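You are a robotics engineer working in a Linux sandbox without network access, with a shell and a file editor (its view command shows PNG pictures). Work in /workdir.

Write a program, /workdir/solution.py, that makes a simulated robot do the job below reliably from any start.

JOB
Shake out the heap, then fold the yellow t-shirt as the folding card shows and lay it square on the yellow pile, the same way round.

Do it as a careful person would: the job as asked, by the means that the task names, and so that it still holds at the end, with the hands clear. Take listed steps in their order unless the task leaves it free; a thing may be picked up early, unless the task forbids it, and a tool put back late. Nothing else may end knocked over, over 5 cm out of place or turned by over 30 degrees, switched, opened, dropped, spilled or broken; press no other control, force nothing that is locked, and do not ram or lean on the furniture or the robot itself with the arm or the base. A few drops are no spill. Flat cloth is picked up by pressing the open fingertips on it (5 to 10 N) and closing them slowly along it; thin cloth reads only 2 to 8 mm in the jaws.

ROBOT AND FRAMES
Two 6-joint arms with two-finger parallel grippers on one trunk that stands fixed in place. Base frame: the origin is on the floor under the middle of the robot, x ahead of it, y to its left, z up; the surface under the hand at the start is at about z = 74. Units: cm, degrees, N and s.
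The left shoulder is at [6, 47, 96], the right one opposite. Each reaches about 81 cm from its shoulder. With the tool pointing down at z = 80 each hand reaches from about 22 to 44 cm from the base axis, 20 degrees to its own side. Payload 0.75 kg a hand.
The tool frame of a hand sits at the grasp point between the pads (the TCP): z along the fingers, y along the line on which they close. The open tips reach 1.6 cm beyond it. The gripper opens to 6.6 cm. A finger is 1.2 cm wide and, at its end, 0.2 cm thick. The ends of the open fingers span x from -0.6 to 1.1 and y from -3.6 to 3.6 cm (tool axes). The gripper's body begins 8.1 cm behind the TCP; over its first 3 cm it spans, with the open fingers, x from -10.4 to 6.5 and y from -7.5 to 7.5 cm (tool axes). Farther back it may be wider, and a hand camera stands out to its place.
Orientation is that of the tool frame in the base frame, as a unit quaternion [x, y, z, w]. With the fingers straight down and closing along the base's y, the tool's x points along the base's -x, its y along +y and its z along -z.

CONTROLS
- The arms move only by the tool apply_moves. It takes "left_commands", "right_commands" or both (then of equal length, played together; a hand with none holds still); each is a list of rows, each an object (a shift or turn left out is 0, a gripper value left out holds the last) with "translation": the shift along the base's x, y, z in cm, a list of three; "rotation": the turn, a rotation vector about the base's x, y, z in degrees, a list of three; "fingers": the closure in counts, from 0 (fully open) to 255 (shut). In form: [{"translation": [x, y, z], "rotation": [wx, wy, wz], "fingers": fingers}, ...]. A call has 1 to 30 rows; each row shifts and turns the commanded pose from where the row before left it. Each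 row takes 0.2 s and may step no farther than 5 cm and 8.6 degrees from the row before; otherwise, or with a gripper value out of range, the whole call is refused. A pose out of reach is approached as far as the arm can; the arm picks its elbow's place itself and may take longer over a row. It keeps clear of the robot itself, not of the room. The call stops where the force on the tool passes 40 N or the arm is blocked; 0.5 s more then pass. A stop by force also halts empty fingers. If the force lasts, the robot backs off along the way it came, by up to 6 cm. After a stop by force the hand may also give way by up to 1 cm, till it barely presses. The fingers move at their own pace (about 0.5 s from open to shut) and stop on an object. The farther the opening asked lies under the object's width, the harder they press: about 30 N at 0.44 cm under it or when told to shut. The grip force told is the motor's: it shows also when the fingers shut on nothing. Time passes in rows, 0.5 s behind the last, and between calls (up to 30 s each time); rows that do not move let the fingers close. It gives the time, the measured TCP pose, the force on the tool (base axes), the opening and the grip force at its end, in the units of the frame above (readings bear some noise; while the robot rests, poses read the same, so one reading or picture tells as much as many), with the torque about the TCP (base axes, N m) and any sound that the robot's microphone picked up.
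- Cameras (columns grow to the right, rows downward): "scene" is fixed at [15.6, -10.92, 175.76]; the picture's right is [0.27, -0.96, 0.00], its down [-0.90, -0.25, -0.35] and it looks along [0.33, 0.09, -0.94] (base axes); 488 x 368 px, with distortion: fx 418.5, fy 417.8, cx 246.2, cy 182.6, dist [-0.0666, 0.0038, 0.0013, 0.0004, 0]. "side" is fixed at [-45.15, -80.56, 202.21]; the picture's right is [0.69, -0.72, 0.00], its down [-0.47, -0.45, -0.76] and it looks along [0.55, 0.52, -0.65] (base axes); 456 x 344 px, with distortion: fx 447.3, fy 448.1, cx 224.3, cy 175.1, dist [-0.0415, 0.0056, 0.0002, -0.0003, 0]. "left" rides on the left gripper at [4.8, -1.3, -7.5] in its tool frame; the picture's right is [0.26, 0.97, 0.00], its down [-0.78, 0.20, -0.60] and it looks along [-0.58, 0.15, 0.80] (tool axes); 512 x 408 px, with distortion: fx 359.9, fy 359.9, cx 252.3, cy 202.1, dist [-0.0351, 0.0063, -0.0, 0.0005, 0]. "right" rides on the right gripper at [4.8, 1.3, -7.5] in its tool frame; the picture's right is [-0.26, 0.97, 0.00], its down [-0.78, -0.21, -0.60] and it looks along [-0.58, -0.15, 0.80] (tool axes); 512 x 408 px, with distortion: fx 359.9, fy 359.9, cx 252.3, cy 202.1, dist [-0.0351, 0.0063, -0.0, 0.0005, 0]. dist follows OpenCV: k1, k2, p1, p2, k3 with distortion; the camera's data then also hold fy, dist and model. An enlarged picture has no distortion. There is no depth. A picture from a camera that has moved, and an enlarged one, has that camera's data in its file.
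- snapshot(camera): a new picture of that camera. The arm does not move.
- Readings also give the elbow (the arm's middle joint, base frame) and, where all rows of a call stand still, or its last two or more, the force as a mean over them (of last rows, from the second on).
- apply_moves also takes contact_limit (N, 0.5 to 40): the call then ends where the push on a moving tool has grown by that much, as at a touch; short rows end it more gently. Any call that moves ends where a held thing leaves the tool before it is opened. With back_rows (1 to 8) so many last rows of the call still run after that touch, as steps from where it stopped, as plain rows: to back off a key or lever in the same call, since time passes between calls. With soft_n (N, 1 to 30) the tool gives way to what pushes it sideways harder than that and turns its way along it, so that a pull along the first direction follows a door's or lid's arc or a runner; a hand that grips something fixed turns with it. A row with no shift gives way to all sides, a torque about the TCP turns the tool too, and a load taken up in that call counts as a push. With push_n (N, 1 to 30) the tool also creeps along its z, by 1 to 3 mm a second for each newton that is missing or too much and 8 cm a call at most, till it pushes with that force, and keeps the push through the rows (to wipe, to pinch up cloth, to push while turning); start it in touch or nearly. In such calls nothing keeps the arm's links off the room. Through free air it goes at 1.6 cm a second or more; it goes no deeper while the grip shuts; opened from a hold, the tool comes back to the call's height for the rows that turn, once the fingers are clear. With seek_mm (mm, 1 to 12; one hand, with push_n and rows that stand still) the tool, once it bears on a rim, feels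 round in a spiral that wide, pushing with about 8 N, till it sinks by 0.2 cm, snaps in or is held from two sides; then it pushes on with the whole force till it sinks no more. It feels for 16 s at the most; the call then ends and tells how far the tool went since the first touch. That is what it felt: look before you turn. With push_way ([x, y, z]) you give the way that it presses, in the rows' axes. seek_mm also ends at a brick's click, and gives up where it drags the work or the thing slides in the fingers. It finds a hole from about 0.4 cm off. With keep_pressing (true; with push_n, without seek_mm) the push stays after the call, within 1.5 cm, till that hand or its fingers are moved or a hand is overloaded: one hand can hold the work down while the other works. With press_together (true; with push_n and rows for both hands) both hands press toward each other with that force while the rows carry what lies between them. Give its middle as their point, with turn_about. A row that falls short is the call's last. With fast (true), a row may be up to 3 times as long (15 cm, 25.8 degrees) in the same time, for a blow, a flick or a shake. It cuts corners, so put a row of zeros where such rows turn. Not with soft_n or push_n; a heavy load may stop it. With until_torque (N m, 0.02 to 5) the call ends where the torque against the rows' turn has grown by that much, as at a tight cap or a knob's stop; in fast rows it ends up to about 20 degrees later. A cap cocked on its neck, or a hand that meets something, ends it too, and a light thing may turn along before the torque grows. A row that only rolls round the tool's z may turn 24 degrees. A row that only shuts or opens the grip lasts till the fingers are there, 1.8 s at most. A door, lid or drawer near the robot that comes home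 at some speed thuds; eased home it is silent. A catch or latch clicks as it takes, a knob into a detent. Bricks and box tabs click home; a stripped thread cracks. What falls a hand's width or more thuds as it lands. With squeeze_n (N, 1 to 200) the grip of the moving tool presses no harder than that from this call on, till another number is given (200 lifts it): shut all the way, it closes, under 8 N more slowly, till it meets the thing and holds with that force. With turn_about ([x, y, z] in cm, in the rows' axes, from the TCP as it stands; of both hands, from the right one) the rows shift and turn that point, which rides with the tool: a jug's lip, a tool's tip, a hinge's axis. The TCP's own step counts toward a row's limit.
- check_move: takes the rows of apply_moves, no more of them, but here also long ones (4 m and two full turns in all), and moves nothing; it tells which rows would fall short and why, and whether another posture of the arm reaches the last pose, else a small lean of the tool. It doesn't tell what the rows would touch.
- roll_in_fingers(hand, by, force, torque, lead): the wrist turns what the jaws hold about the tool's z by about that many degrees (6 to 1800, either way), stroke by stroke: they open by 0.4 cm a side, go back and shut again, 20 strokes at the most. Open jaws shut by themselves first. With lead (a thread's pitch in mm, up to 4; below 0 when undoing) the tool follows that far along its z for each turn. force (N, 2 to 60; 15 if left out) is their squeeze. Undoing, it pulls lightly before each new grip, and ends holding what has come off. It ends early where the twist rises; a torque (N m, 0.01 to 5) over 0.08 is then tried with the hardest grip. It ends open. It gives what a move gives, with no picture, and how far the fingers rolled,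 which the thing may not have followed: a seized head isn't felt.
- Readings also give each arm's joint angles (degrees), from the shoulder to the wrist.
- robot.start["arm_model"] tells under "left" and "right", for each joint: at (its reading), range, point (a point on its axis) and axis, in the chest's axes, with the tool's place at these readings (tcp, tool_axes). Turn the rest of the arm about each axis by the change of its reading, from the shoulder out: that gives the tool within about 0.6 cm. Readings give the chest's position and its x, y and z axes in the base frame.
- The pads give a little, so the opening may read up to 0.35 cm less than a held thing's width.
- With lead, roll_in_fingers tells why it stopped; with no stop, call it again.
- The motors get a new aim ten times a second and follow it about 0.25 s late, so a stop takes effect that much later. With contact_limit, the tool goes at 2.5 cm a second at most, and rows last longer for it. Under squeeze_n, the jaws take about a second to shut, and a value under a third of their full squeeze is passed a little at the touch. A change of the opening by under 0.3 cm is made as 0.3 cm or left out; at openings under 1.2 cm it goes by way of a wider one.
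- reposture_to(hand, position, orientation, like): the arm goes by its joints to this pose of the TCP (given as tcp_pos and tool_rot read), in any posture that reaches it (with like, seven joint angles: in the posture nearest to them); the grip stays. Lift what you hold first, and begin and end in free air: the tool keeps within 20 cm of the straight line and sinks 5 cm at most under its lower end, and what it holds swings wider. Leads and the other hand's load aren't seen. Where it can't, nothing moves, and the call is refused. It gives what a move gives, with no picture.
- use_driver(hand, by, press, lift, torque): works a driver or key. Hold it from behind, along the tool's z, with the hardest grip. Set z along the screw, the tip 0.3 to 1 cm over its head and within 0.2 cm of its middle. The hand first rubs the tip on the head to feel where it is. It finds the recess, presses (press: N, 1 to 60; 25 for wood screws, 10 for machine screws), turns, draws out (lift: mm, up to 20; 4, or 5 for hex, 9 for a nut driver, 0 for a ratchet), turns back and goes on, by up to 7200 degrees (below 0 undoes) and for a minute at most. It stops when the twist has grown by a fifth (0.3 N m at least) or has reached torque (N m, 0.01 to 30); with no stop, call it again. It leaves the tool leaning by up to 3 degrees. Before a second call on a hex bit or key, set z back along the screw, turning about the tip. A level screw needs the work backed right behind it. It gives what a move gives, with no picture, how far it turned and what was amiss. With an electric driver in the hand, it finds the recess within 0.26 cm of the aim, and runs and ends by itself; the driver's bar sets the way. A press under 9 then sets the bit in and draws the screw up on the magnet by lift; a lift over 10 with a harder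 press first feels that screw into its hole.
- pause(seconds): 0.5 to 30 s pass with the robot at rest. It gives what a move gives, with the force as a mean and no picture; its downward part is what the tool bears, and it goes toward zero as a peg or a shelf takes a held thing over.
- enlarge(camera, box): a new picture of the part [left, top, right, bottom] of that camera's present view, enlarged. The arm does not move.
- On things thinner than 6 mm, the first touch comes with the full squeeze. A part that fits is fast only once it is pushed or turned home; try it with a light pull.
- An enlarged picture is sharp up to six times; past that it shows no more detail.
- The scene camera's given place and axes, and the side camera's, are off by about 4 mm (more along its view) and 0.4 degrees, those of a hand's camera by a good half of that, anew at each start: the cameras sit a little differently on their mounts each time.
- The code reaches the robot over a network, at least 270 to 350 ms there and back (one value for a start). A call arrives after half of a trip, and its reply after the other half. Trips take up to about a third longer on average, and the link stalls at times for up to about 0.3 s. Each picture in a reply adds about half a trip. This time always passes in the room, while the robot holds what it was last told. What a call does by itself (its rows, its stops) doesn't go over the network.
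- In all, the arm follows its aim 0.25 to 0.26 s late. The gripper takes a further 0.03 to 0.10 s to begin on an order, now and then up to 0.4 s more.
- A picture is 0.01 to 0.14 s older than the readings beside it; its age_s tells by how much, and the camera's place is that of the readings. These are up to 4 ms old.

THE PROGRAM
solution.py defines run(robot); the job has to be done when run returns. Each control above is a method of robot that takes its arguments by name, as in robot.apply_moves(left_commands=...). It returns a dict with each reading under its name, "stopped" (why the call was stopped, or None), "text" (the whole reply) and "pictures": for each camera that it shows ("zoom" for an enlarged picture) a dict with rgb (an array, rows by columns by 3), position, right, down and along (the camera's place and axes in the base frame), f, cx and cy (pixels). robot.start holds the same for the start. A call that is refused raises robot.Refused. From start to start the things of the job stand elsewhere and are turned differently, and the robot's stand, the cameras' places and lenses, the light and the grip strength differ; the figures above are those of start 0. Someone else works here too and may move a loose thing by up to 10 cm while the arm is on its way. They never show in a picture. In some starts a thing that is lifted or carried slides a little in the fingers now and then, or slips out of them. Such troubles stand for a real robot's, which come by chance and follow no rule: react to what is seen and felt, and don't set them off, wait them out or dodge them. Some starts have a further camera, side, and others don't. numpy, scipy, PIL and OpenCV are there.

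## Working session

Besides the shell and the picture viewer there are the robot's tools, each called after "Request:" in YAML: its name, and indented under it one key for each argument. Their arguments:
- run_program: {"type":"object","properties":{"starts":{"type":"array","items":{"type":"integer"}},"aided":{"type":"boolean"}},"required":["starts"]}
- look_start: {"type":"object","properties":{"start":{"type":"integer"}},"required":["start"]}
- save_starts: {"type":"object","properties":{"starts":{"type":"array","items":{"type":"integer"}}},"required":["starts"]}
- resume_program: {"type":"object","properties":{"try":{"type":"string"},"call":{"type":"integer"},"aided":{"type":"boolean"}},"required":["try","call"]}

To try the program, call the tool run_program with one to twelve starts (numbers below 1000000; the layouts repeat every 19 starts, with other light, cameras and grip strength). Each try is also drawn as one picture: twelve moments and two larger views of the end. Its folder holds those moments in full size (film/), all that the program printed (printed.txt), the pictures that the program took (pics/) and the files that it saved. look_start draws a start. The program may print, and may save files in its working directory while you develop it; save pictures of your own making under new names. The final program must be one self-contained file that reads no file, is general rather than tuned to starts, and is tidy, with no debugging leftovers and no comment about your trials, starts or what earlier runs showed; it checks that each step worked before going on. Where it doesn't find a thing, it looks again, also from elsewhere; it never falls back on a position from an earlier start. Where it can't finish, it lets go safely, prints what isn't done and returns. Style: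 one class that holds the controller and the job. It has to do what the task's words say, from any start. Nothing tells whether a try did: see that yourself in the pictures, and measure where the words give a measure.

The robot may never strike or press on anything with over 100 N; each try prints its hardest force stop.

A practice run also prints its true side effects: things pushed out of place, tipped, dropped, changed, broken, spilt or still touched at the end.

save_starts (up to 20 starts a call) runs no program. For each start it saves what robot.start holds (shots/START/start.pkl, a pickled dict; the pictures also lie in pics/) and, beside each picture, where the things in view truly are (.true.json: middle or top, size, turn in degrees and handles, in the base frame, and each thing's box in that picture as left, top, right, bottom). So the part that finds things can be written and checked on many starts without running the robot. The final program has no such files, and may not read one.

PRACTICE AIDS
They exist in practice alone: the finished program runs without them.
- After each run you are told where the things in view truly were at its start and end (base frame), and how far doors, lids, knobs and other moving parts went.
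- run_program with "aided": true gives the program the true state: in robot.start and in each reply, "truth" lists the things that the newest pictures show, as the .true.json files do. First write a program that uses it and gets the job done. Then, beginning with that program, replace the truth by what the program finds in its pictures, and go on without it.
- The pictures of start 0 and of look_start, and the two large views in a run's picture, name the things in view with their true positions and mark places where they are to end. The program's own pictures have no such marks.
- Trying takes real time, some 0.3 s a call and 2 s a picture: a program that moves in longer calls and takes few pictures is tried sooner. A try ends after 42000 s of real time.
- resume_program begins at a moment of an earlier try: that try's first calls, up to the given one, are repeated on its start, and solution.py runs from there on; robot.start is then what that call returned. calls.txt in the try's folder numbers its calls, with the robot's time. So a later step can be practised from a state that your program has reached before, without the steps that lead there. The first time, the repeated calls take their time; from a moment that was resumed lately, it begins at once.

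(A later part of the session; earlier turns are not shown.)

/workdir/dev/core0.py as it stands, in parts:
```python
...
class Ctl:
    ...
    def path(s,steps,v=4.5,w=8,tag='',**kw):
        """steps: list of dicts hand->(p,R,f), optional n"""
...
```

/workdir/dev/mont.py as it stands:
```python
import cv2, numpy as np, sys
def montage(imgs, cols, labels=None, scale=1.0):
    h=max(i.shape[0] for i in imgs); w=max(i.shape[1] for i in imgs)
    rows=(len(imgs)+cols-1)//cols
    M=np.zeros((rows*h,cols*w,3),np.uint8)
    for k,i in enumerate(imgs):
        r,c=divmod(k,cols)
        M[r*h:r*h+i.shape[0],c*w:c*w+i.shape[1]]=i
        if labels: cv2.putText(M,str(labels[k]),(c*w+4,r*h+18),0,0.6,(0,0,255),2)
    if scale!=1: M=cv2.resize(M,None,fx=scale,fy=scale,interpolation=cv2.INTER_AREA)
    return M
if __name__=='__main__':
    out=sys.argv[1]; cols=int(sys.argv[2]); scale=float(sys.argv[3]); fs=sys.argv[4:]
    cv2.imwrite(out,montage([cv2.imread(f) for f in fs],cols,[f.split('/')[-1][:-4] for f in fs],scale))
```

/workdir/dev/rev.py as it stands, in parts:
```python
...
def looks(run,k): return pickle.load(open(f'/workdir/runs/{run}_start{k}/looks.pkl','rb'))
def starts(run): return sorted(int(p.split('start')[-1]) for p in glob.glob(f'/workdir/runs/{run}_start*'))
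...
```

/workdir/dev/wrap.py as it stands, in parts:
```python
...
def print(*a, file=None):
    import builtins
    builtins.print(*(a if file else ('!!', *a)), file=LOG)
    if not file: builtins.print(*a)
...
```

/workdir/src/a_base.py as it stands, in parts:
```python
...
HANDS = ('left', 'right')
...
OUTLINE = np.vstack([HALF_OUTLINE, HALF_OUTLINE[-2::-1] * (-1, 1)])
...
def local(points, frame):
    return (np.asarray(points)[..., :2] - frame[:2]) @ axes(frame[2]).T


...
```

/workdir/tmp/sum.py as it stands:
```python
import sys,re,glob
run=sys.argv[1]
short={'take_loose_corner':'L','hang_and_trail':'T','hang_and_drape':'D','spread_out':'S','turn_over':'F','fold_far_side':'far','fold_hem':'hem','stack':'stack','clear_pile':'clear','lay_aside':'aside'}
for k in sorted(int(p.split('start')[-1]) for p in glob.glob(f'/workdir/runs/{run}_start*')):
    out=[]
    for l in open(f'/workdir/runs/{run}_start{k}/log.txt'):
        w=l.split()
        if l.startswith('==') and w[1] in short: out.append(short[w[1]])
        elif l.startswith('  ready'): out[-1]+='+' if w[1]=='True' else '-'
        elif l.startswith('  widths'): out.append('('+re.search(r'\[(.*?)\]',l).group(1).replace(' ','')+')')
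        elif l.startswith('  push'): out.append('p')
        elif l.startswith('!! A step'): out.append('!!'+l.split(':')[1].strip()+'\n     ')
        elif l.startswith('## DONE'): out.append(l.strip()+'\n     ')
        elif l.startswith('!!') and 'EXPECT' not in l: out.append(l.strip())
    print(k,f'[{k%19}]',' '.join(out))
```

View /workdir/tmp/a.png

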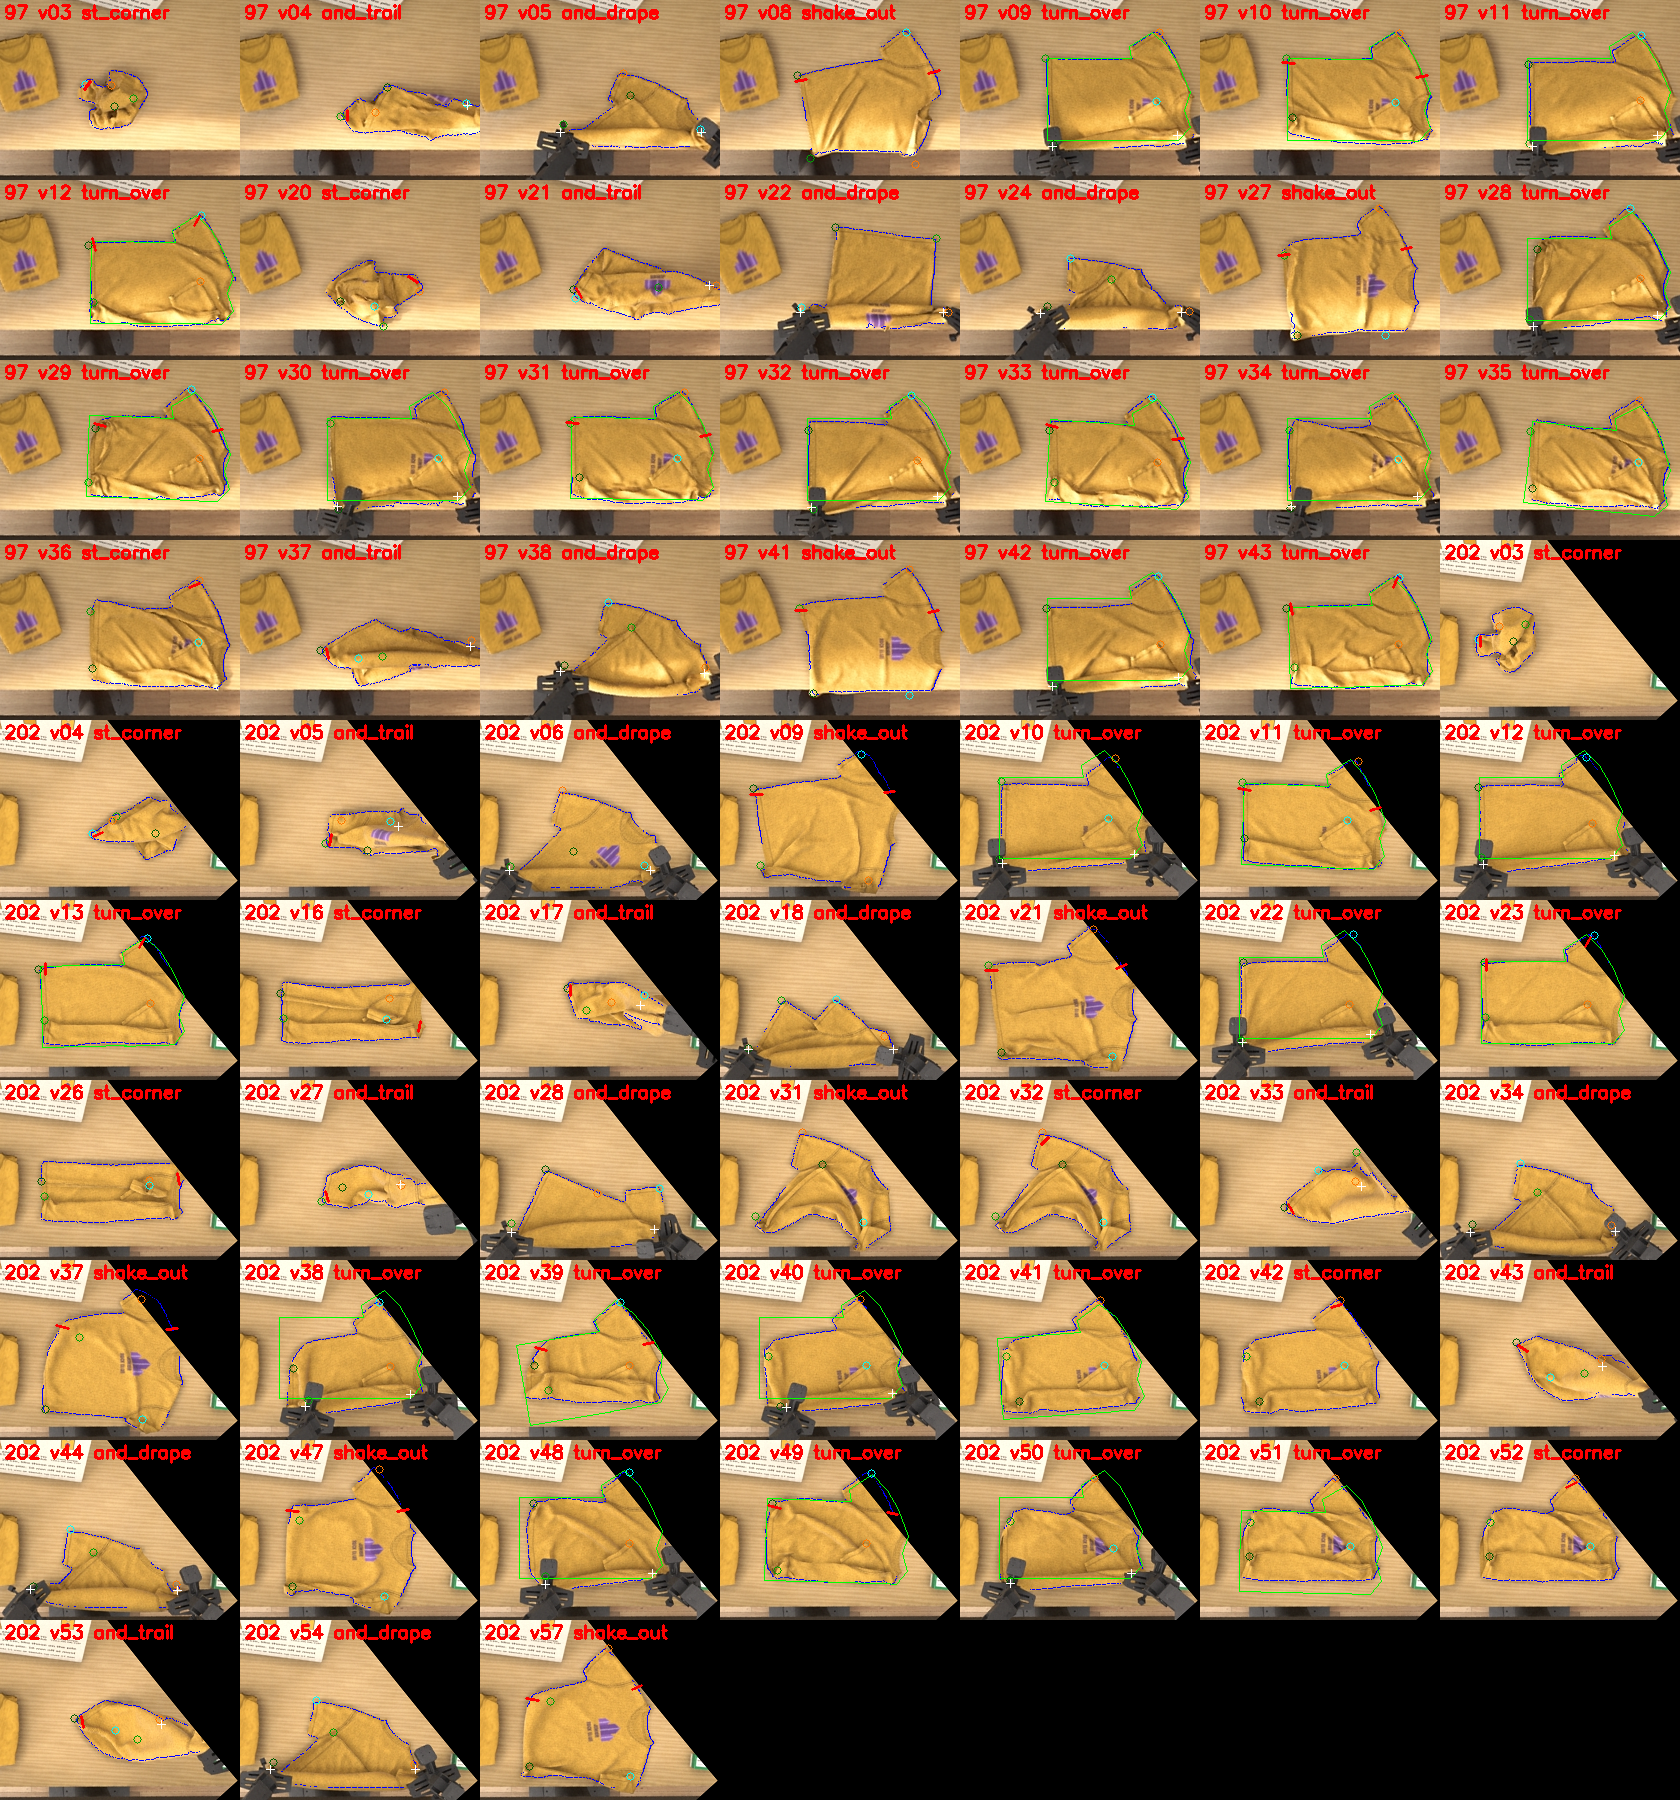

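```bash
cd /workdir; ls runs | sed 's/_.*//' | sort | uniq -c | tail -14; for r in 046 047 048 049 050 051; do echo "--- $r"; python tmp/sum.py $r 2>/dev/null | cut -c1-330 | grep -v '^ *$'; done
```

```text
      1 035
      1 036
      1 037
      1 038
     12 039
     12 040
     12 041
     12 042
     12 043
     12 046
     12 047
     10 050
      6 051
     12 052
--- 046
59 [2] L (0.7) T (0.31) D (0.31) S F (0.36,0.2)- F (0.22,0.25)- !!the shirt stays rumpled.
      L (0.45) T (0.22) D (0.28) S F (0.28,0.39)+ F (0.28,0.48)+ far (0.2,0.42) hem (0.62,0.64) p p stack (0.34,0.78) (0.5) p ## DONE wall 7198 pile off 1.3
      !! TIME UP
66 [9] L (0.73) T (0.23) D (0.34) S p F (0.31,0.23)- F (0.18,0.21)+ far (0.23,0.36) hem (0.34,0.34) p p stack (0.68,0.83) !!the shirt does not lie square on the pile.
      p p p p ## DONE wall 4077 pile off 1.8
73 [16] L (0.47) aside (0.55) T (0.47) D (0.3) S F (0.23,0.25)- F (0.2,0.23)- !!the shirt stays rumpled.
      L (0.42) T (0.65) D (0.28) S F (0.3,0.5)+ F (0.38,0.23)+ far (0.2,0.4) hem (0.35,0.4) p stack (0.65,0.7) p ## DONE wall 7136 pile off 0.6
      !! TIME UP
74 [17] L (0.48) T (0.35) D (0.38) S F (0.48,0.22)+ F (0.29,0.26)+ far (0.19,0.26) hem (0.32,0.77) p stack (0.83,0.83) p ## DONE wall 4367 pile off 0.9
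75 [18] L (0.42) T (0.4) D (0.4) S F (0.29,0.22)- F (0.4,0.24)+ far (0.37,0.44) hem (0.4,0.75) p p stack (0.84,0.48) p ## DONE wall 4720 pile off 2.1
79 [3] L (0.47) T (0.29) D (0.34) S p F !!a move was stopped (stopped in row 11 (left hand)
      L (0.34) T (0.26) D (0.41) T (0.22) D (0.34) S F (0.23,0.36)+ far (0.43,0.37) hem (0.35,0.48) p stack (0.62,0.72) !!the shirt does not lie smooth and face up on the pile.
      clear (0.22) aside L (0.43) T !! TIME UP
80 [4] L (0.7) T (0.32) D (0.41) S F (0.49,0.27)- F (0.38,0.31)- !!the shirt stays rumpled.
      L (0.34) T (0.32) D (0.23) S (0.65) T (0.49) D (0.22) S (0.23) S (0.34) !!the shirt did not come to lie open.
      aside !! TIME UP
84 [8] L (0.72) T (0.62) D (0.36) S F (0.32,0.22)+ F (0.32,0.22)+ F (0.24,0.24)+ F (0.22,0.24)+ far (0.3,0.22) hem (0.36,0.32) p p stack (0.84,0.86) !!the shirt slipped from the fingers.
      aside clear (0.4) aside p p L (0.24) T (0.32) D (0.32) S !! TIME UP
86 [10] L (0.61) T (0.65) D (0.4) S F (0.25,0.29)+ F (0.36,0.25)+ far (0.4,0.32) hem (0.4,0.4) p p stack (0.65,0.83) p p ## DONE wall 4321 pile off 5.1
87 [11] L (0.69) T (0.59) D (0.4) S p F (0.23,0.23)+ F (0.36,0.25)+ F (0.23,0.27)- F (0.19,0.23)+ !!the shirt did not come to lie flat.
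      L (0.32) T (0.21) D (0.32) S F (0.25,0.27)+ F (0.19,0.25)+ F (0.46,0.25)+ F (0.23,0.29) !! TIME UP
88 [12] L (0.55) aside (0.62) T (0.75) D (0.22) S (0.18) S !!a hand did not get where it was sent.
      aside L (0.73) T (0.55) D (0.42) S (0.22) S (0.62) T (0.31) D (0.2) S !!a hand did not get where it was sent.
      aside L (0.35) T (0.7) D !! TIME UP
90 [14] L (0.65) T (0.34) D (0.31) S p F (0.17,0.24)- F (0.17,0.24)+ far (0.31,0.34) hem (0.82,0.71) p p stack (0.34,0.71) (0.27) (0.2) !!the fingers did not catch the cloth.
      aside L (0.37) T (0.44) D (0.34) S (0.37) T T !! TIME UP
--- 047
48 [10] (0.76) T (0.53) D (0.32) S F (0.23,0.18)+ F (0.35,0.23)+ far (0.23,0.37) hem (0.85,0.37) p p stack (0.85,0.85) p p !!a hand did not get where it was sent.
      ## DONE wall 3754 pile off 10.2
52 [14] (0.67) T (0.37) D (0.3) S p F (0.37,0.23)+ F (0.21,0.25)+ far (0.28,0.41) hem (0.23,0.3) !!a part of the shirt is out of reach.
      aside (0.35) T (0.18) D (0.41) S F (0.18,0.25)+ far (0.23,0.28) hem (0.3,0.35) p p stack (0.83,0.81) p p ## DONE wall 5588 pile off 1.3
61 [4] (0.8) T (0.42) D !!the shirt slipped from the fingers.
      aside (0.49) T (0.7) D (0.32) S F (0.45,0.21)+ F (0.38,0.24)+ far (0.38,0.42) hem (0.53,0.45) p stack (0.49,0.7) p ## DONE wall 4341 pile off 2.7
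65 [8] (0.58) T (0.51) D (0.42) S F (0.45,0.26)+ F (0.35,0.35)+ far (0.32,0.38) hem (0.77,0.35) p p stack (0.67,0.74) p p ## DONE wall 3970 pile off 1.0
69 [12] (0.32) aside (0.4) T (0.58) D (0.32) D (0.29) S F (0.32,0.4)+ F (0.36,0.5) !!the shirt slipped from the fingers.
      aside (0.4) T T (0.43) D (0.0) (0.32) S (0.22) T (0.5) D (0.54) S (0.25) S (0.25) T (0.58) D (0.32) D (0.32) S F (0.22,0.25)+ F (0.4,0.22)+ far (0.36,0.36) hem (0.43,0.43) p stack (0.68,0.72) !! TIME UP
81 [5] (0.69) T (0.36) D (0.34) S F (0.36,0.25)+ F (0.23,0.23)+ far (0.25,0.46) hem (0.4,0.34) p p p stack (0.73,0.82) p !!a hand did not get where it was sent.
      ## DONE wall 3819 pile off 20.6
85 [9] (0.62) T (0.54) D (0.42) S p F (0.24,0.42)- F (0.16,0.26)+ far (0.36,0.38) hem (0.4,0.36) p p stack (0.66,0.84) !!the shirt does not lie smooth and face up on the pile.
      clear (0.76) aside (0.68) T (0.56) D (0.62) S (0.38) S p F (0.36,0.24)- F (0.24,0.24)+ far (0.32,0.4) hem (0.4,0.4) stack (0.86,0.86) !!the shirt does not lie smooth and face up on the pile.
      clear (0.8) aside (0.68) T (0.2) D (0.32) S !! TIME UP
87 [11] (0.69) T (0.25) D (0.34) S p F (0.42,0.25)+ F (0.23,0.29)+ far (0.36,0.42) hem (0.78,0.32) p stack (0.42,0.71) (0.46) p p ## DONE wall 4280 pile off 1.7
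93 [17] (0.51) T (0.41) D (0.31) S F (0.34,0.2)+ F (0.34,0.24)+ far (0.24,0.34) hem (0.41,0.37) p stack (0.75,0.71) p ## DONE wall 4089 pile off 0.9
94 [18] (0.68) T (0.38) D (0.32) S F (0.26,0.3)+ F (0.24,0.36)+ far (0.2,0.34) hem (0.36,0.36) p stack (0.4,0.66) (0.8) !!the shirt does not lie square on the pile.
      clear (0.36) aside p (0.42) T (0.76) D (0.32) S (0.56) T (0.42) D (0.58) S F (0.0,0.24) (0.0) !!a move was stopped (stopped in row 9 (left hand)
      aside (0.4) T (0.42) D (0.36) D (0.38) S !! TIME UP
99 [4] (0.44) T (0.34) D (0.32) S F (0.29,0.53)+ F (0.34,0.27)+ far (0.42,0.36) hem (0.42,0.42) p stack (0.78,0.82) p ## DONE wall 3829 pile off 1.9
202 [12] (0.54) aside (0.62) T (0.73) D (0.32) S (0.19) T (0.41) D (0.38) S F (0.38,0.24)+ F (0.43,0.27)+ far (0.35,0.3) hem !!a part of the shirt is out of reach.
      (0.57) T (0.24) D (0.38) S !!a move was stopped (stopped in row 12 (left hand)
      aside (0.7) T (0.41) D (0.3) T (0.46) D (0.38) D (0.24) S F (0.49,0.24)- F (0.24,0.27)- !!the shirt stays rumpled.
      (0.46) T (0.43) D !! TIME UP
--- 048
--- 049
--- 050
0 [0] 
1 [1] 
2 [2] 
3 [3] 
4 [4] 
5 [5] 
6 [6] 
7 [7] 
8 [8] 
9 [9] 
--- 051
0 [0] 
1 [1] 
2 [2] 
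3 [3] 
4 [4] 
5 [5] 
```

```bash
cd /workdir; for k in 48 81 94 213 216 223 97; do echo "$k: $(grep -a '  look' runs/052_start$k/log.txt | sed -E 's/.*look (v[0-9]+)_([a-z_]+).*open (\S+) top (\S+).*/\1:\3/' | tr '\n' ' ' | cut -c1-420)"; done; grep -a TRUTH runs/052_start48/log.txt | tail -1; cat tmp/sb.py | head -30
```

```text
48: v01:0.17 v02:0.17 v03:0.17 v04:0.31 v05:0.43 v06:0.44 v07:0.86 v08:0.88 v09:0.78 v10:0.76 v11:0.75 v12:0.73 v13:0.53 v14:0.53 v15:0.43 v16:0.27 v17:0.27 v18:0.27 v19:0.27 v20:0.24 v21:0.24 v22:0.27 v23:0.27 v24:0.27 v25:0.27 v26:0.27 v27:0.27 
81: v01:0.17 v02:0.17 v03:0.17 v04:0.31 v05:0.5 v06:0.5 v07:0.73 v08:0.71 v09:0.77 v10:0.74 v11:0.77 v12:0.74 v13:0.5 v14:0.5 v15:0.4 v16:0.27 v17:0.27 v18:0.27 v19:0.27 v20:0.22 v21:0.22 v22:0.26 v23:0.26 v24:0.26 v25:0.26 v26:0.26 v27:0.26 
94: v01:0.17 v02:0.17 v03:0.17 v04:0.24 v05:0.24 v06:0.42 v07:0.43 v08:0.8 v09:0.83 v10:0.53 v11:0.52 v12:0.75 v13:0.72 v14:0.51 v15:0.5 v16:0.43 v17:0.27 v18:0.27 v19:0.27 v20:0.27 v21:0.21 v22:0.21 v23:0.21 v24:0.25 v25:0.27 v26:0.27 v27:0.26 v28:0.26 v29:0.26 v30:0.26 v31:0.26 
213: v01:0.17 v02:0.17 v03:0.17 v04:0.35 v05:0.42 v06:0.43 v07:0.77 v08:0.78 v09:0.78 v10:0.75 v11:0.74 v12:0.74 v13:0.51 v14:0.51 v15:0.4 v16:0.27 v17:0.27 v18:0.23 v19:0.26 v20:0.27 v21:0.27 v22:0.27 v23:0.27 
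216: v01:0.17 v02:0.17 v03:0.17 v04:0.26 v05:0.28 v06:0.55 v07:0.55 v08:0.85 v09:0.83 v10:0.78 v11:0.74 v12:0.76 v13:0.73 v14:0.54 v15:0.53 v16:0.43 v17:0.28 v18:0.28 v19:0.28 v20:0.28 v21:0.28 v22:0.28 v23:0.23 v24:0.27 v25:0.27 v26:0.27 v27:0.27 v28:0.27 v29:0.27 v30:0.27 v31:0.27 
223: v01:0.17 v02:0.17 v03:0.17 v04:0.32 v05:0.55 v06:0.55 v07:0.74 v08:0.72 v09:0.72 v10:0.77 v11:0.74 v12:0.76 v13:0.73 v14:0.53 v15:0.5 v16:0.39 v17:0.26 v18:0.26 v19:0.26 v20:0.21 v21:0.21 v22:0.25 v23:0.26 v24:0.26 v25:0.25 v26:0.25 v27:0.26 v28:0.26 
97: v01:0.17 v02:0.17 v03:0.17 v04:0.31 v05:0.4 v06:0.4 v07:0.79 v08:0.77 v09:0.78 v10:0.76 v11:0.77 v12:0.75 v13:0.5 v14:0.51 v15:0.4 v16:0.27 v17:0.27 v18:0.27 v19:0.24 v20:0.24 v21:0.38 v22:0.63 v23:0.62 v24:0.41 v25:0.42 v26:0.8 v27:0.81 v28:0.73 v29:0.7 v30:0.77 v31:0.76 v32:0.75 v33:0.73 v34:0.73 v35:0.7 v36:0.7 v37:0.36 v38:0.55 v39:0.56 v40:0.83 v41:0.83 v42:0.75 v43:0.73 v44:0.49 v45:0.49 v46:0.39 v47:0.26 v48:0
  TRUTH [{'name': 'yellow t-shirt', 'centre': [45.2, 30.2, 79.4], 'corners': [[31.2, 34.6, 79.0], [40.4, 16.4, 78.4], [59.9, 24.9, 79.0], [51.4, 44.3, 78.9]], 'top_z': 81.8, 'own_corners': [[55.1, 37.7, 79.0], [59.4, 28.5, 79.3], [44.8, 32.1, 79.4], [47.0, 27.7, 79.1]], 'lies_open': 0.27, 'neck': [55.9, 34.6, 78.9]}]
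"""Stack close-ups, turned square to the pile: python tmp/so.py RUN,RUN [z]"""
import sys; sys.path.insert(0,'/workdir/dev')
from rev import *
ims=[];lab=[]; z=float(sys.argv[2]) if len(sys.argv)>2 else 79.6; px=int(os.environ.get('PX',11))
U,V=np.meshgrid(np.arange(16,-16,-1/px),np.arange(17,-17,-1/px))
def warp(p,pile,z):
    P=place(np.dstack([U,V]),pile); uv=project(p,np.dstack([P,np.full(U.shape,z)])).astype(np.float32)
    return cv2.remap(p['rgb'],uv[...,0],uv[...,1],cv2.INTER_CUBIC)[:,:,::-1].copy()
c=lambda q:np.round((np.array([16,17])-np.asarray(q,float))*px).astype(np.int32)
for run in sys.argv[1].split(','):
  for k in starts(run):
    LL=looks(run,k)
    for f in sorted(glob.glob(f'/workdir/runs/{run}_start{k}/z_brush*_scene.png')):
        n=int(re.search(r'brush(\d+)',f).group(1)); prev=[L for L in LL if L['call']<n and not L['name'].endswith('_stack')][-1]; L=[L for L in LL if L['call']>n][0]
        if L['T']['centre'][2]<78: continue
        pile=prev['pile']; o=warp(zpic(f),pile,z)
        cv2.polylines(o,[c(np.array([(1,1),(1,-1),(-1,-1),(-1,1)])*(10.75,12.2))],True,(0,255,0),1)
        for q in local(np.array(L['T']['corners']),pile): cv2.circle(o,tuple(c(q).tolist()),3,(0,0,255),1)
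        if not ims:
            r=warp(pic(run,k,prev),pile,77.6); cv2.polylines(r,[c(np.array([(1,1),(1,-1),(-1,-1),(-1,1)])*(10.75,12.2))],True,(0,255,0),1); ims.append(r); lab.append('pile')
        ims.append(o); lab.append(f"{run} {k} top {L['T']['top_z']}")
cv2.imwrite('/workdir/tmp/a.png',montage(ims,int(os.environ.get('COLS',5)),lab,1)); print(len(ims))
```

```bash
cd /workdir; cat > tmp/lo.py <<'E'
import sys; sys.path.insert(0,'/workdir/dev')
from rev import *
x,y=OUTLINE.T; print('outline area',abs(np.sum(x[:-1]*y[1:]-x[1:]*y[:-1]))/2)
mx=[]
for run in sys.argv[1].split(','):
  for k in starts(run):
    try: LL=looks(run,k)
    except Exception: continue
    s='';m=0;first=True
    for L in LL:
        if not L['T']: continue
        o=L['T']['lies_open']
        if first: m=max(m,o)
        if 'fold_hem' in L['name']: first=False
        if 'spread_out' in L['name']: s+=f' S{o}'
        if 'shake_out' in L['name']: s+=f'/{o}'
        if 'turn_over' in L['name'] and len(L['held'])==2:
            u=[local(L['held'][h],L['frame'])[0] for h in HANDS]; s+=f' F{o}({u[0]:.0f},{u[1]:.0f})'
    print(run,k,f'[{k%19}]',m,s[:200]); mx.append(m)
mx=np.array([m for m in mx if m>0.5]); print(np.percentile(mx,[0,10,25,50,75,90]), (mx>=0.8).mean())
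E
python tmp/lo.py 042,043,046,047,052
```

```text
outline area 1723.69
042 7 [7] 0.48  S0.36 S0.48
042 39 [1] 0.81  S0.66 S0.81
042 41 [3] 0.77  S0.77 F0.75(-12,-9) F0.76(-12,-9) S0.47
042 42 [4] 0.83  S0.83 F0.75(-12,-9) F0.77(-12,-9) S0.64
042 43 [5] 0.77  S0.68 F0.77(-12,-9) F0.76(-12,-9) S0.71 S0.75
042 46 [8] 0.77  S0.77 F0.75(-12,-9) F0.76(-12,-9) S0.67
042 47 [9] 0.76  S0.76 F0.75(-12,-8) F0.73(-12,-8) F0.73(-13,-8) F0.73(-12,-9) S0.45
042 49 [11] 0.81  S0.81 F0.78(-12,-8) F0.74(-11,-9) S0.66
042 50 [12] 0.86  S0.86 F0.77(-12,-9) F0.74(-12,-9) S0.71
042 54 [16] 0.84  S0.81 F0.76(-12,-8) F0.68(-12,-8) S0.67 S0.84 F0.75(-12,-8)
042 55 [17] 0.78  S0.77 S0.78 F0.71(-12,-8) F0.77(-11,-8) F0.74(-12,-8) F0.76(-13,-9)
042 56 [18] 0.84  S0.75 S0.84 F0.74(-12,-8) F0.74(-12,-8)
043 57 [0] 0.84  S0.84/0.84 F0.78(-12,-8) F0.78(-12,-8)
043 58 [1] 0.8  S0.79/0.8 F0.78(-12,-8) F0.74(-12,-8)
043 59 [2] 0.46 
043 62 [5] 0.75  S0.73/0.74 F0.75(-12,-9) F0.75(-12,-9) S0.28
043 63 [6] 0.75  S0.71/0.71 F0.74(-12,-8) F0.75(-12,-8)
043 64 [7] 0.75  S0.75/0.75 F0.73(-12,-9) F0.73(-12,-9)
043 66 [9] 0.71  S0.64 S0.66 S0.6/0.56 S0.68 S0.61 S0.71/0.71
043 67 [10] 0.83  S0.82/0.83 F0.64(-13,-8) F0.6(-12,-8) S0.76/0.77 F0.73(-12,-9) F0.75(-11,-9)
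043 68 [11] 0.82  S0.7/0.71 F0.65(-12,-9) F0.59(-12,-9) S0.81/0.82 F0.67(-12,-8)
043 71 [14] 0.74  S0.72/0.71 F0.72(-12,-8) F0.71(-12,-8) S0.7/0.7 F0.72(-12,-8) F0.72(-12,-8) S0.74/0.73
043 72 [15] 0.79  S0.78/0.79 F0.74(-12,-9) F0.74(-12,-9)
043 83 [7] 0.64  S0.64 S0.6 S0.55/0.52 S0.51
046 59 [2] 0.81  S0.75/0.76 F0.77(-12,-8) F0.7(-12,-9) S0.8/0.81 F0.76(-12,-8) F0.73(-13,-8)
046 66 [9] 0.79  S0.74/0.74 F0.79(-12,-12) F0.75(-12,-8)
046 73 [16] 0.83  S0.8/0.8 F0.74(-12,-8) F0.72(-12,-8) S0.83/0.83 F0.77(-12,-9) F0.75(-12,-9)
046 74 [17] 0.78  S0.75/0.75 F0.72(-12,-9) F0.78(-11,-9)
046 75 [18] 0.77  S0.71/0.72 F0.68(-13,-8) F0.77(-11,-8)
046 79 [3] 0.91  S0.72/0.72 S0.91/0.91 F0.75(-12,-9)
046 80 [4] 0.74  S0.74/0.74 F0.63(-12,-8) F0.69(-12,-9) S0.69/0.7 S0.72 S0.63/0.63
046 84 [8] 0.79  S0.79/0.79 F0.74(-12,-9) F0.78(-12,-9) F0.76(-12,-9) F0.76(-12,-9) S0.63
046 86 [10] 0.86  S0.86/0.86 F0.77(-12,-8) F0.73(-12,-9)
046 87 [11] 0.82  S0.81/0.81 F0.77(-12,-8) F0.72(-12,-8) F0.75(-12,-8) F0.76(-12,-8) S0.81/0.82 F0.76(-12,-8) F0.8(-12,-8) F0.77(-12,-8)
046 88 [12] 0.66  S0.51 S0.66 S0.41/0.43
046 90 [14] 0.77  S0.75/0.74 F0.76(-12,-9) F0.77(-12,-9) S0.69/0.69
047 48 [10] 0.87  S0.86/0.87 F0.75(-12,-8) F0.76(-13,-8)
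047 52 [14] 0.83  S0.77/0.75 F0.79(-12,-8) F0.76(-12,-9) S0.83/0.82 F0.76(-12,-8)
047 61 [4] 0.82  S0.81/0.82 F0.78(-12,-9) F0.73(-12,-9)
047 65 [8] 0.88  S0.85/0.88 F0.79(-12,-9) F0.76(-11,-9)
047 69 [12] 0.89  S0.83/0.87 F0.73(-12,-8) S0.64/0.67 S0.7 S0.57/0.57 S0.86/0.89 F0.74(-12,-8) F0.73(-13,-8)
047 81 [5] 0.78  S0.74/0.72 F0.78(-12,-9) F0.76(-12,-9)
047 85 [9] 0.78  S0.75/0.74 F0.78(-12,-8) F0.76(-13,-8) S0.78 S0.7/0.66 F0.71(-13,-9) F0.76(-13,-8)
047 87 [11] 0.83  S0.83/0.82 F0.75(-12,-8) F0.77(-12,-8)
047 93 [17] 0.88  S0.87/0.88 F0.77(-12,-8) F0.75(-12,-9)
047 94 [18] 0.8  S0.79/0.79 F0.8(-12,-9) F0.74(-12,-8) S0.73/0.73 S0.86/0.86
047 99 [4] 0.79  S0.79/0.79 F0.78(-12,-9) F0.78(-12,-9)
047 202 [12] 0.9  S0.53/0.53 S0.89/0.9 F0.76(-13,-8) F0.75(-11,-8) S0.77/0.79 F0.69(-12,-8) F0.71(-12,-8)
052 48 [10] 0.88  S0.86/0.88 F0.78(-12,-8) F0.75(-12,-9)
052 81 [5] 0.77  S0.73/0.71 F0.77(-12,-9) F0.77(-12,-9)
052 85 [9] 0.17 
052 94 [18] 0.83  S0.8/0.83 F0.53(-12,-8) F0.75(-12,-10)
052 97 [2] 0.79  S0.79/0.77 F0.78(-12,-9) F0.77(-12,-9) S0.8/0.81 F0.73(-12,-9) F0.77(-12,-9) F0.75(-12,-9) F0.73(-12,-9) S0.83/0.83 F0.75(-12,-9)
052 202 [12] 0.91  S0.86/0.87 F0.73(-12,-9) F0.74(-12,-9) S0.9/0.91 F0.76(-11,-9) S0.53/0.53 S0.84/0.85 F0.61(-13,-9) F0.66(-13,-8) S0.79/0.79 F0.72(-12,-8) F0.67(-12,-8) S0.78/0.78
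052 212 [3] 0.17 
052 213 [4] 0.78  S0.77/0.78 F0.78(-12,-8) F0.74(-12,-9)
052 216 [7] 0.85  S0.85/0.83 F0.78(-12,-8) F0.76(-12,-8)
052 217 [8] 0.84  S0.76/0.76 S0.83/0.84 F0.78(-12,-8) S0.81/0.81 F0.72(-12,-9) F0.77(-11,-8) S0.72/0.72 S0.6/0.6
052 223 [14] 0.77  S0.74/0.72 F0.77(-12,-9) F0.76(-13,-9)
052 263 [16] 0.17 
[0.64 0.75 0.77 0.8  0.84 0.88] 0.5272727272727272
```

```bash
cd /workdir; for r in 046 047 052; do for d in runs/${r}_start*; do awk -v d=$d '/  at laid/{laid=1} /  spot /{ if(laid){l=$0; laid=0; print d, "LAID", $0} else print d, "    END ", $0 }' $d/log.txt; done; done | sed 's/runs.//' | cut -c1-160
```

```text
047_start48 LAID   spot False corners [[11.3, -12.8], [-8.9, -11.6], [-10.3, 5.2], [9.2, 5.6]]
047_start48     END    spot [0.6, -3.1] corners [[11.3, -12.7], [-8.9, -11.8], [-10.5, 9.2], [10.1, 7.7]]
047_start52 LAID   spot [1.5, -1.9] corners [[-8.1, -10.5], [-10.7, 5.9], [9.0, 9.3], [11.2, -9.5]]
047_start52 LAID   spot [0.7, -2.0] corners [[-10.2, -9.9], [-10.9, 6.3], [9.0, 9.0], [10.0, -10.4]]
047_start52     END    spot [0.6, -1.3] corners [[10.0, -10.3], [-10.1, -9.9], [-11.0, 11.0], [9.6, 11.4]]
047_start61 LAID   spot [2.1, -3.7] corners [[-9.2, -11.3], [-11.5, 5.5], [9.8, 7.8], [11.5, -10.2]]
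047_start61 LAID   spot [0.5, -3.6] corners [[-12.1, -11.1], [-12.2, 6.2], [9.0, 7.6], [9.8, -11.1]]
047_start61     END    spot [-0.1, -3.4] corners [[-12.0, -11.1], [-11.4, 10.3], [8.0, 11.0], [9.7, -11.1]]
047_start65 LAID   spot [1.5, -2.7] corners [[-8.0, -11.0], [-10.3, 4.7], [8.8, 8.9], [12.9, -9.6]]
047_start65 LAID   spot [0.6, -3.1] corners [[-9.6, -11.2], [-10.8, 4.9], [8.1, 8.6], [11.7, -10.8]]
047_start65     END    spot [0.6, -2.7] corners [[11.8, -10.7], [-9.6, -11.3], [-10.9, 10.5], [7.7, 11.3]]
047_start69 LAID   spot [1.2, -3.0] corners [[-9.6, -10.7], [-11.0, 5.5], [8.6, 9.3], [9.8, -10.2]]
047_start81 LAID   spot [-0.1, -2.9] corners [[-9.2, -11.1], [-10.7, 4.5], [7.2, 7.8], [10.6, -11.2]]
047_start81 LAID   spot [1.0, -3.5] corners [[-7.3, -12.9], [-10.7, 3.3], [7.2, 8.0], [12.5, -11.0]]
047_start81     END    spot [1.4, -2.9] corners [[-7.2, -12.9], [-9.5, 8.9], [9.3, 8.2], [12.5, -10.9]]
047_start85 LAID   spot False corners [[-10.8, -10.1], [-12.9, 5.2], [7.6, 9.7], [9.2, -11.1]]
047_start85     END    spot False corners [[-10.8, -10.2], [-13.4, 9.6], [7.3, 12.1], [9.3, -11.1]]
047_start85 LAID   spot False corners [[-9.7, -11.0], [-12.2, 5.2], [8.3, 8.8], [10.9, -9.4]]
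047_start85     END    spot False corners [[-9.7, -11.1], [-12.4, 10.2], [7.0, 10.5], [11.0, -9.2]]
047_start87 LAID   spot False corners [[-7.0, -11.3], [-9.6, 5.3], [5.3, 9.6], [12.4, -8.6]]
047_start87     END    spot [1.5, -1.1] corners [[-6.7, -11.4], [-10.1, 10.7], [10.8, 10.8], [12.6, -8.6]]
047_start93 LAID   spot [0.0, -3.7] corners [[-10.0, -10.3], [-10.2, 4.8], [9.4, 7.1], [10.0, -11.2]]
047_start93 LAID   spot [1.0, -3.8] corners [[-8.7, -11.8], [-10.2, 4.4], [9.6, 7.2], [11.5, -11.4]]
047_start93     END    spot [1.1, -3.1] corners [[-8.7, -11.9], [-8.8, 10.3], [9.7, 10.8], [11.5, -11.3]]
047_start94 LAID   spot False corners [[-16.0, -11.8], [-10.5, 5.7], [9.5, 7.7], [4.6, -12.1]]
047_start94     END    spot False corners [[-15.9, -12.6], [-9.8, 11.0], [10.1, 9.1], [5.6, -11.7]]
047_start99 LAID   spot [0.1, -3.1] corners [[-10.1, -10.4], [-12.9, 5.1], [8.9, 6.7], [10.0, -12.5]]
047_start99 LAID   spot [0.8, -3.3] corners [[-8.8, -11.7], [-12.6, 4.7], [9.1, 6.8], [11.3, -12.2]]
047_start99     END    spot [0.7, -3.3] corners [[-9.0, -11.9], [-12.7, 7.2], [8.5, 9.2], [11.4, -12.2]]
052_start213 LAID   spot [0.7, -2.6] corners [[-11.5, -9.9], [-11.0, 6.0], [9.0, 7.9], [9.6, -11.3]]
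052_start213     END    spot [0.8, -2.0] corners [[-11.4, -10.0], [-10.1, 10.9], [9.9, 10.2], [9.5, -11.5]]
052_start216 LAID   spot [0.3, -2.9] corners [[-12.1, -10.1], [-11.0, 6.5], [11.4, 8.0], [8.2, -11.0]]
052_start216     END    spot [-0.1, -2.7] corners [[-12.1, -10.2], [-10.0, 12.5], [10.4, 9.6], [8.2, -11.0]]
052_start217 LAID   spot [1.2, -1.1] corners [[-6.6, -9.5], [-10.3, 6.5], [9.8, 9.6], [12.5, -10.4]]
052_start217     END    spot [1.5, -0.0] corners [[12.7, -9.9], [-6.5, -9.5], [-9.7, 8.8], [11.1, 10.7]]
052_start223 LAID   spot [-0.5, -2.4] corners [[6.6, -11.0], [-13.4, -9.0], [-11.7, 5.0], [8.3, 6.7]]
052_start223 LAID   spot [0.7, -2.6] corners [[8.3, -11.4], [-11.6, -10.4], [-11.2, 4.4], [8.9, 7.3]]
052_start223     END    spot [0.3, -2.4] corners [[8.3, -11.4], [-11.7, -10.7], [-11.5, 10.4], [8.7, 9.6]]
052_start48 LAID   spot [-0.2, -3.5] corners [[8.4, -12.8], [-12.0, -11.8], [-11.0, 5.9], [8.5, 7.0]]
052_start48 LAID   spot [1.0, -3.5] corners [[10.2, -12.8], [-10.4, -12.6], [-10.1, 5.6], [9.5, 7.2]]
052_start48     END    spot [1.0, -3.2] corners [[10.2, -12.8], [-10.3, -12.7], [-10.9, 9.1], [10.2, 9.6]]
052_start81 LAID   spot [-0.3, -2.2] corners [[-11.4, -10.4], [-9.9, 5.7], [9.4, 6.8], [9.7, -10.7]]
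052_start81 LAID   spot [0.8, -2.4] corners [[-9.6, -11.7], [-9.6, 5.0], [9.9, 7.1], [11.6, -10.6]]
052_start81     END    spot [0.7, -2.4] corners [[-9.7, -11.9], [-9.9, 9.9], [9.2, 9.7], [11.6, -10.9]]
052_start94 LAID   spot [0.1, -3.6] corners [[-11.2, -8.6], [-9.1, 6.8], [10.6, 7.1], [8.6, -10.7]]
052_start94 LAID   spot [-0.0, -3.4] corners [[-11.5, -9.0], [-9.0, 6.7], [10.8, 7.4], [8.5, -10.9]]
052_start94 LAID   spot [0.7, -3.5] corners [[-10.4, -9.9], [-8.8, 6.2], [11.0, 7.6], [9.4, -10.4]]
052_start94     END    spot [0.8, -2.2] corners [[-10.4, -9.9], [-7.9, 12.0], [9.5, 10.3], [9.4, -10.3]]
```

```bash
cd /workdir; PX=12 COLS=4 python tmp/sb.py 052 79.8
```

```text
8
```

View /workdir/tmp/a.png

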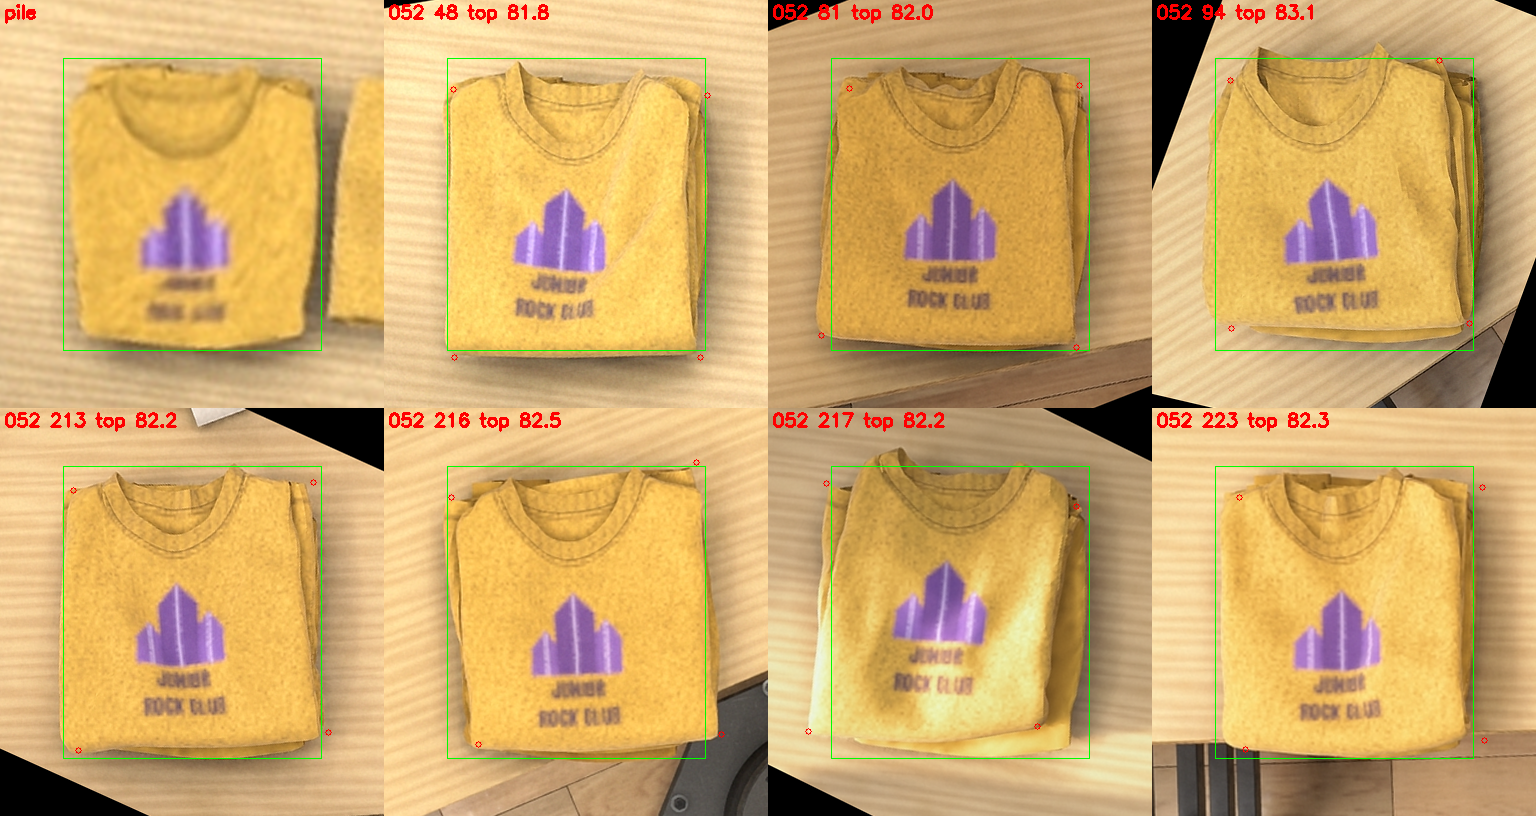

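```bash
cd /workdir; for k in 48 81 94 213 216 223 217; do echo "$k: $(grep -a '  look' runs/052_start$k/log.txt | grep -aE 'fold_far|fold_hem|_stack|return' | sed -E 's/.*look (v[0-9]+)_([a-z_]+).*open (\S+) top (\S+).*/\2:\4/' | tr '\n' ' ' | cut -c1-420)"; done; cat tmp/st.py; ls runs/052_start48/z_*png | xargs -n1 basename | tr '\n' ' '; S=400 python tmp/st.py 052 hem,stack:side,brush:side,brush 48 81 94 216 223
```

```text
48: fold_far_side:80.2 fold_far_side:77.5 fold_hem:95.4 fold_hem:79.1 stack:87.7 stack:88.1 stack:82.3 stack:81.8 stack:81.8 return_pile:81.8 return_pile:81.8 
81: fold_far_side:79.8 fold_far_side:77.5 fold_hem:95.5 fold_hem:78.6 stack:86.5 stack:86.5 stack:82.0 stack:82.0 stack:82.0 return_pile:82.0 return_pile:81.9 
94: fold_far_side:78.8 fold_far_side:78.5 fold_hem:92.4 fold_hem:79.2 stack:86.1 stack:86.5 stack:86.7 stack:84.0 stack:83.1 stack:83.1 return_pile:83.1 return_pile:83.1 return_pile:83.1 return_pile:83.3 
213: fold_far_side:80.1 fold_far_side:77.6 fold_hem:96.2 fold_hem:78.8 stack:86.4 stack:82.6 stack:82.2 stack:82.2 return_pile:82.2 
216: fold_far_side:79.7 fold_far_side:77.1 fold_hem:95.4 fold_hem:78.9 stack:86.5 stack:82.9 stack:82.5 stack:82.5 return_pile:82.5 return_pile:82.5 return_pile:82.5 return_pile:82.5 
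223: fold_far_side:79.8 fold_far_side:77.2 fold_hem:97.8 fold_hem:78.7 stack:87.7 stack:87.6 stack:82.3 stack:82.3 stack:82.3 return_pile:82.3 return_pile:82.2 return_pile:82.2 
217: fold_far_side:80.2 fold_far_side:79.0 fold_hem:95.4 fold_hem:79.0 stack:86.6 stack:82.5 stack:82.2 stack:82.2 return_pile:83.4 return_pile:83.4 return_pile:83.4 return_pile:83.4 
import sys; sys.path.insert(0,'/workdir/dev')
from rev import *
run=sys.argv[1]; tags=sys.argv[2].split(','); ims=[];lab=[]; S=int(os.environ.get('S',260))
for k in map(int,sys.argv[3:]):
    for tag in tags:
        t,cam=tag.split(':') if ':' in tag else (tag,'scene')
        fs=sorted(glob.glob(f'/workdir/runs/{run}_start{k}/z_{t}*_{cam}.png'),key=lambda f:int(re.search(r'(\d+)_\w+.png',f).group(1)) if re.search(r'(\d+)_\w+.png',f) else 0)
        im=cv2.imread(fs[-1]) if fs else np.zeros((S,S,3),np.uint8)
        s=S/max(im.shape[:2]); im=cv2.resize(im,None,fx=s,fy=s,interpolation=cv2.INTER_AREA); o=np.zeros((S,S,3),np.uint8); o[:im.shape[0],:im.shape[1]]=im[:S,:S]
        ims.append(o); lab.append(f'{k} {tag}')
cv2.imwrite('/workdir/tmp/a.png',montage(ims,len(tags),lab,1))
z_brush188_scene.png z_brush188_side.png z_end204_scene.png z_end204_side.png z_far125_scene.png z_hang156_scene.png z_hang156_side.png z_hem137_scene.png z_laid162_scene.png z_laid162_side.png z_laid171_scene.png z_laid171_side.png z_near114_scene.png z_stack177_scene.png z_stack177_side.png 
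```

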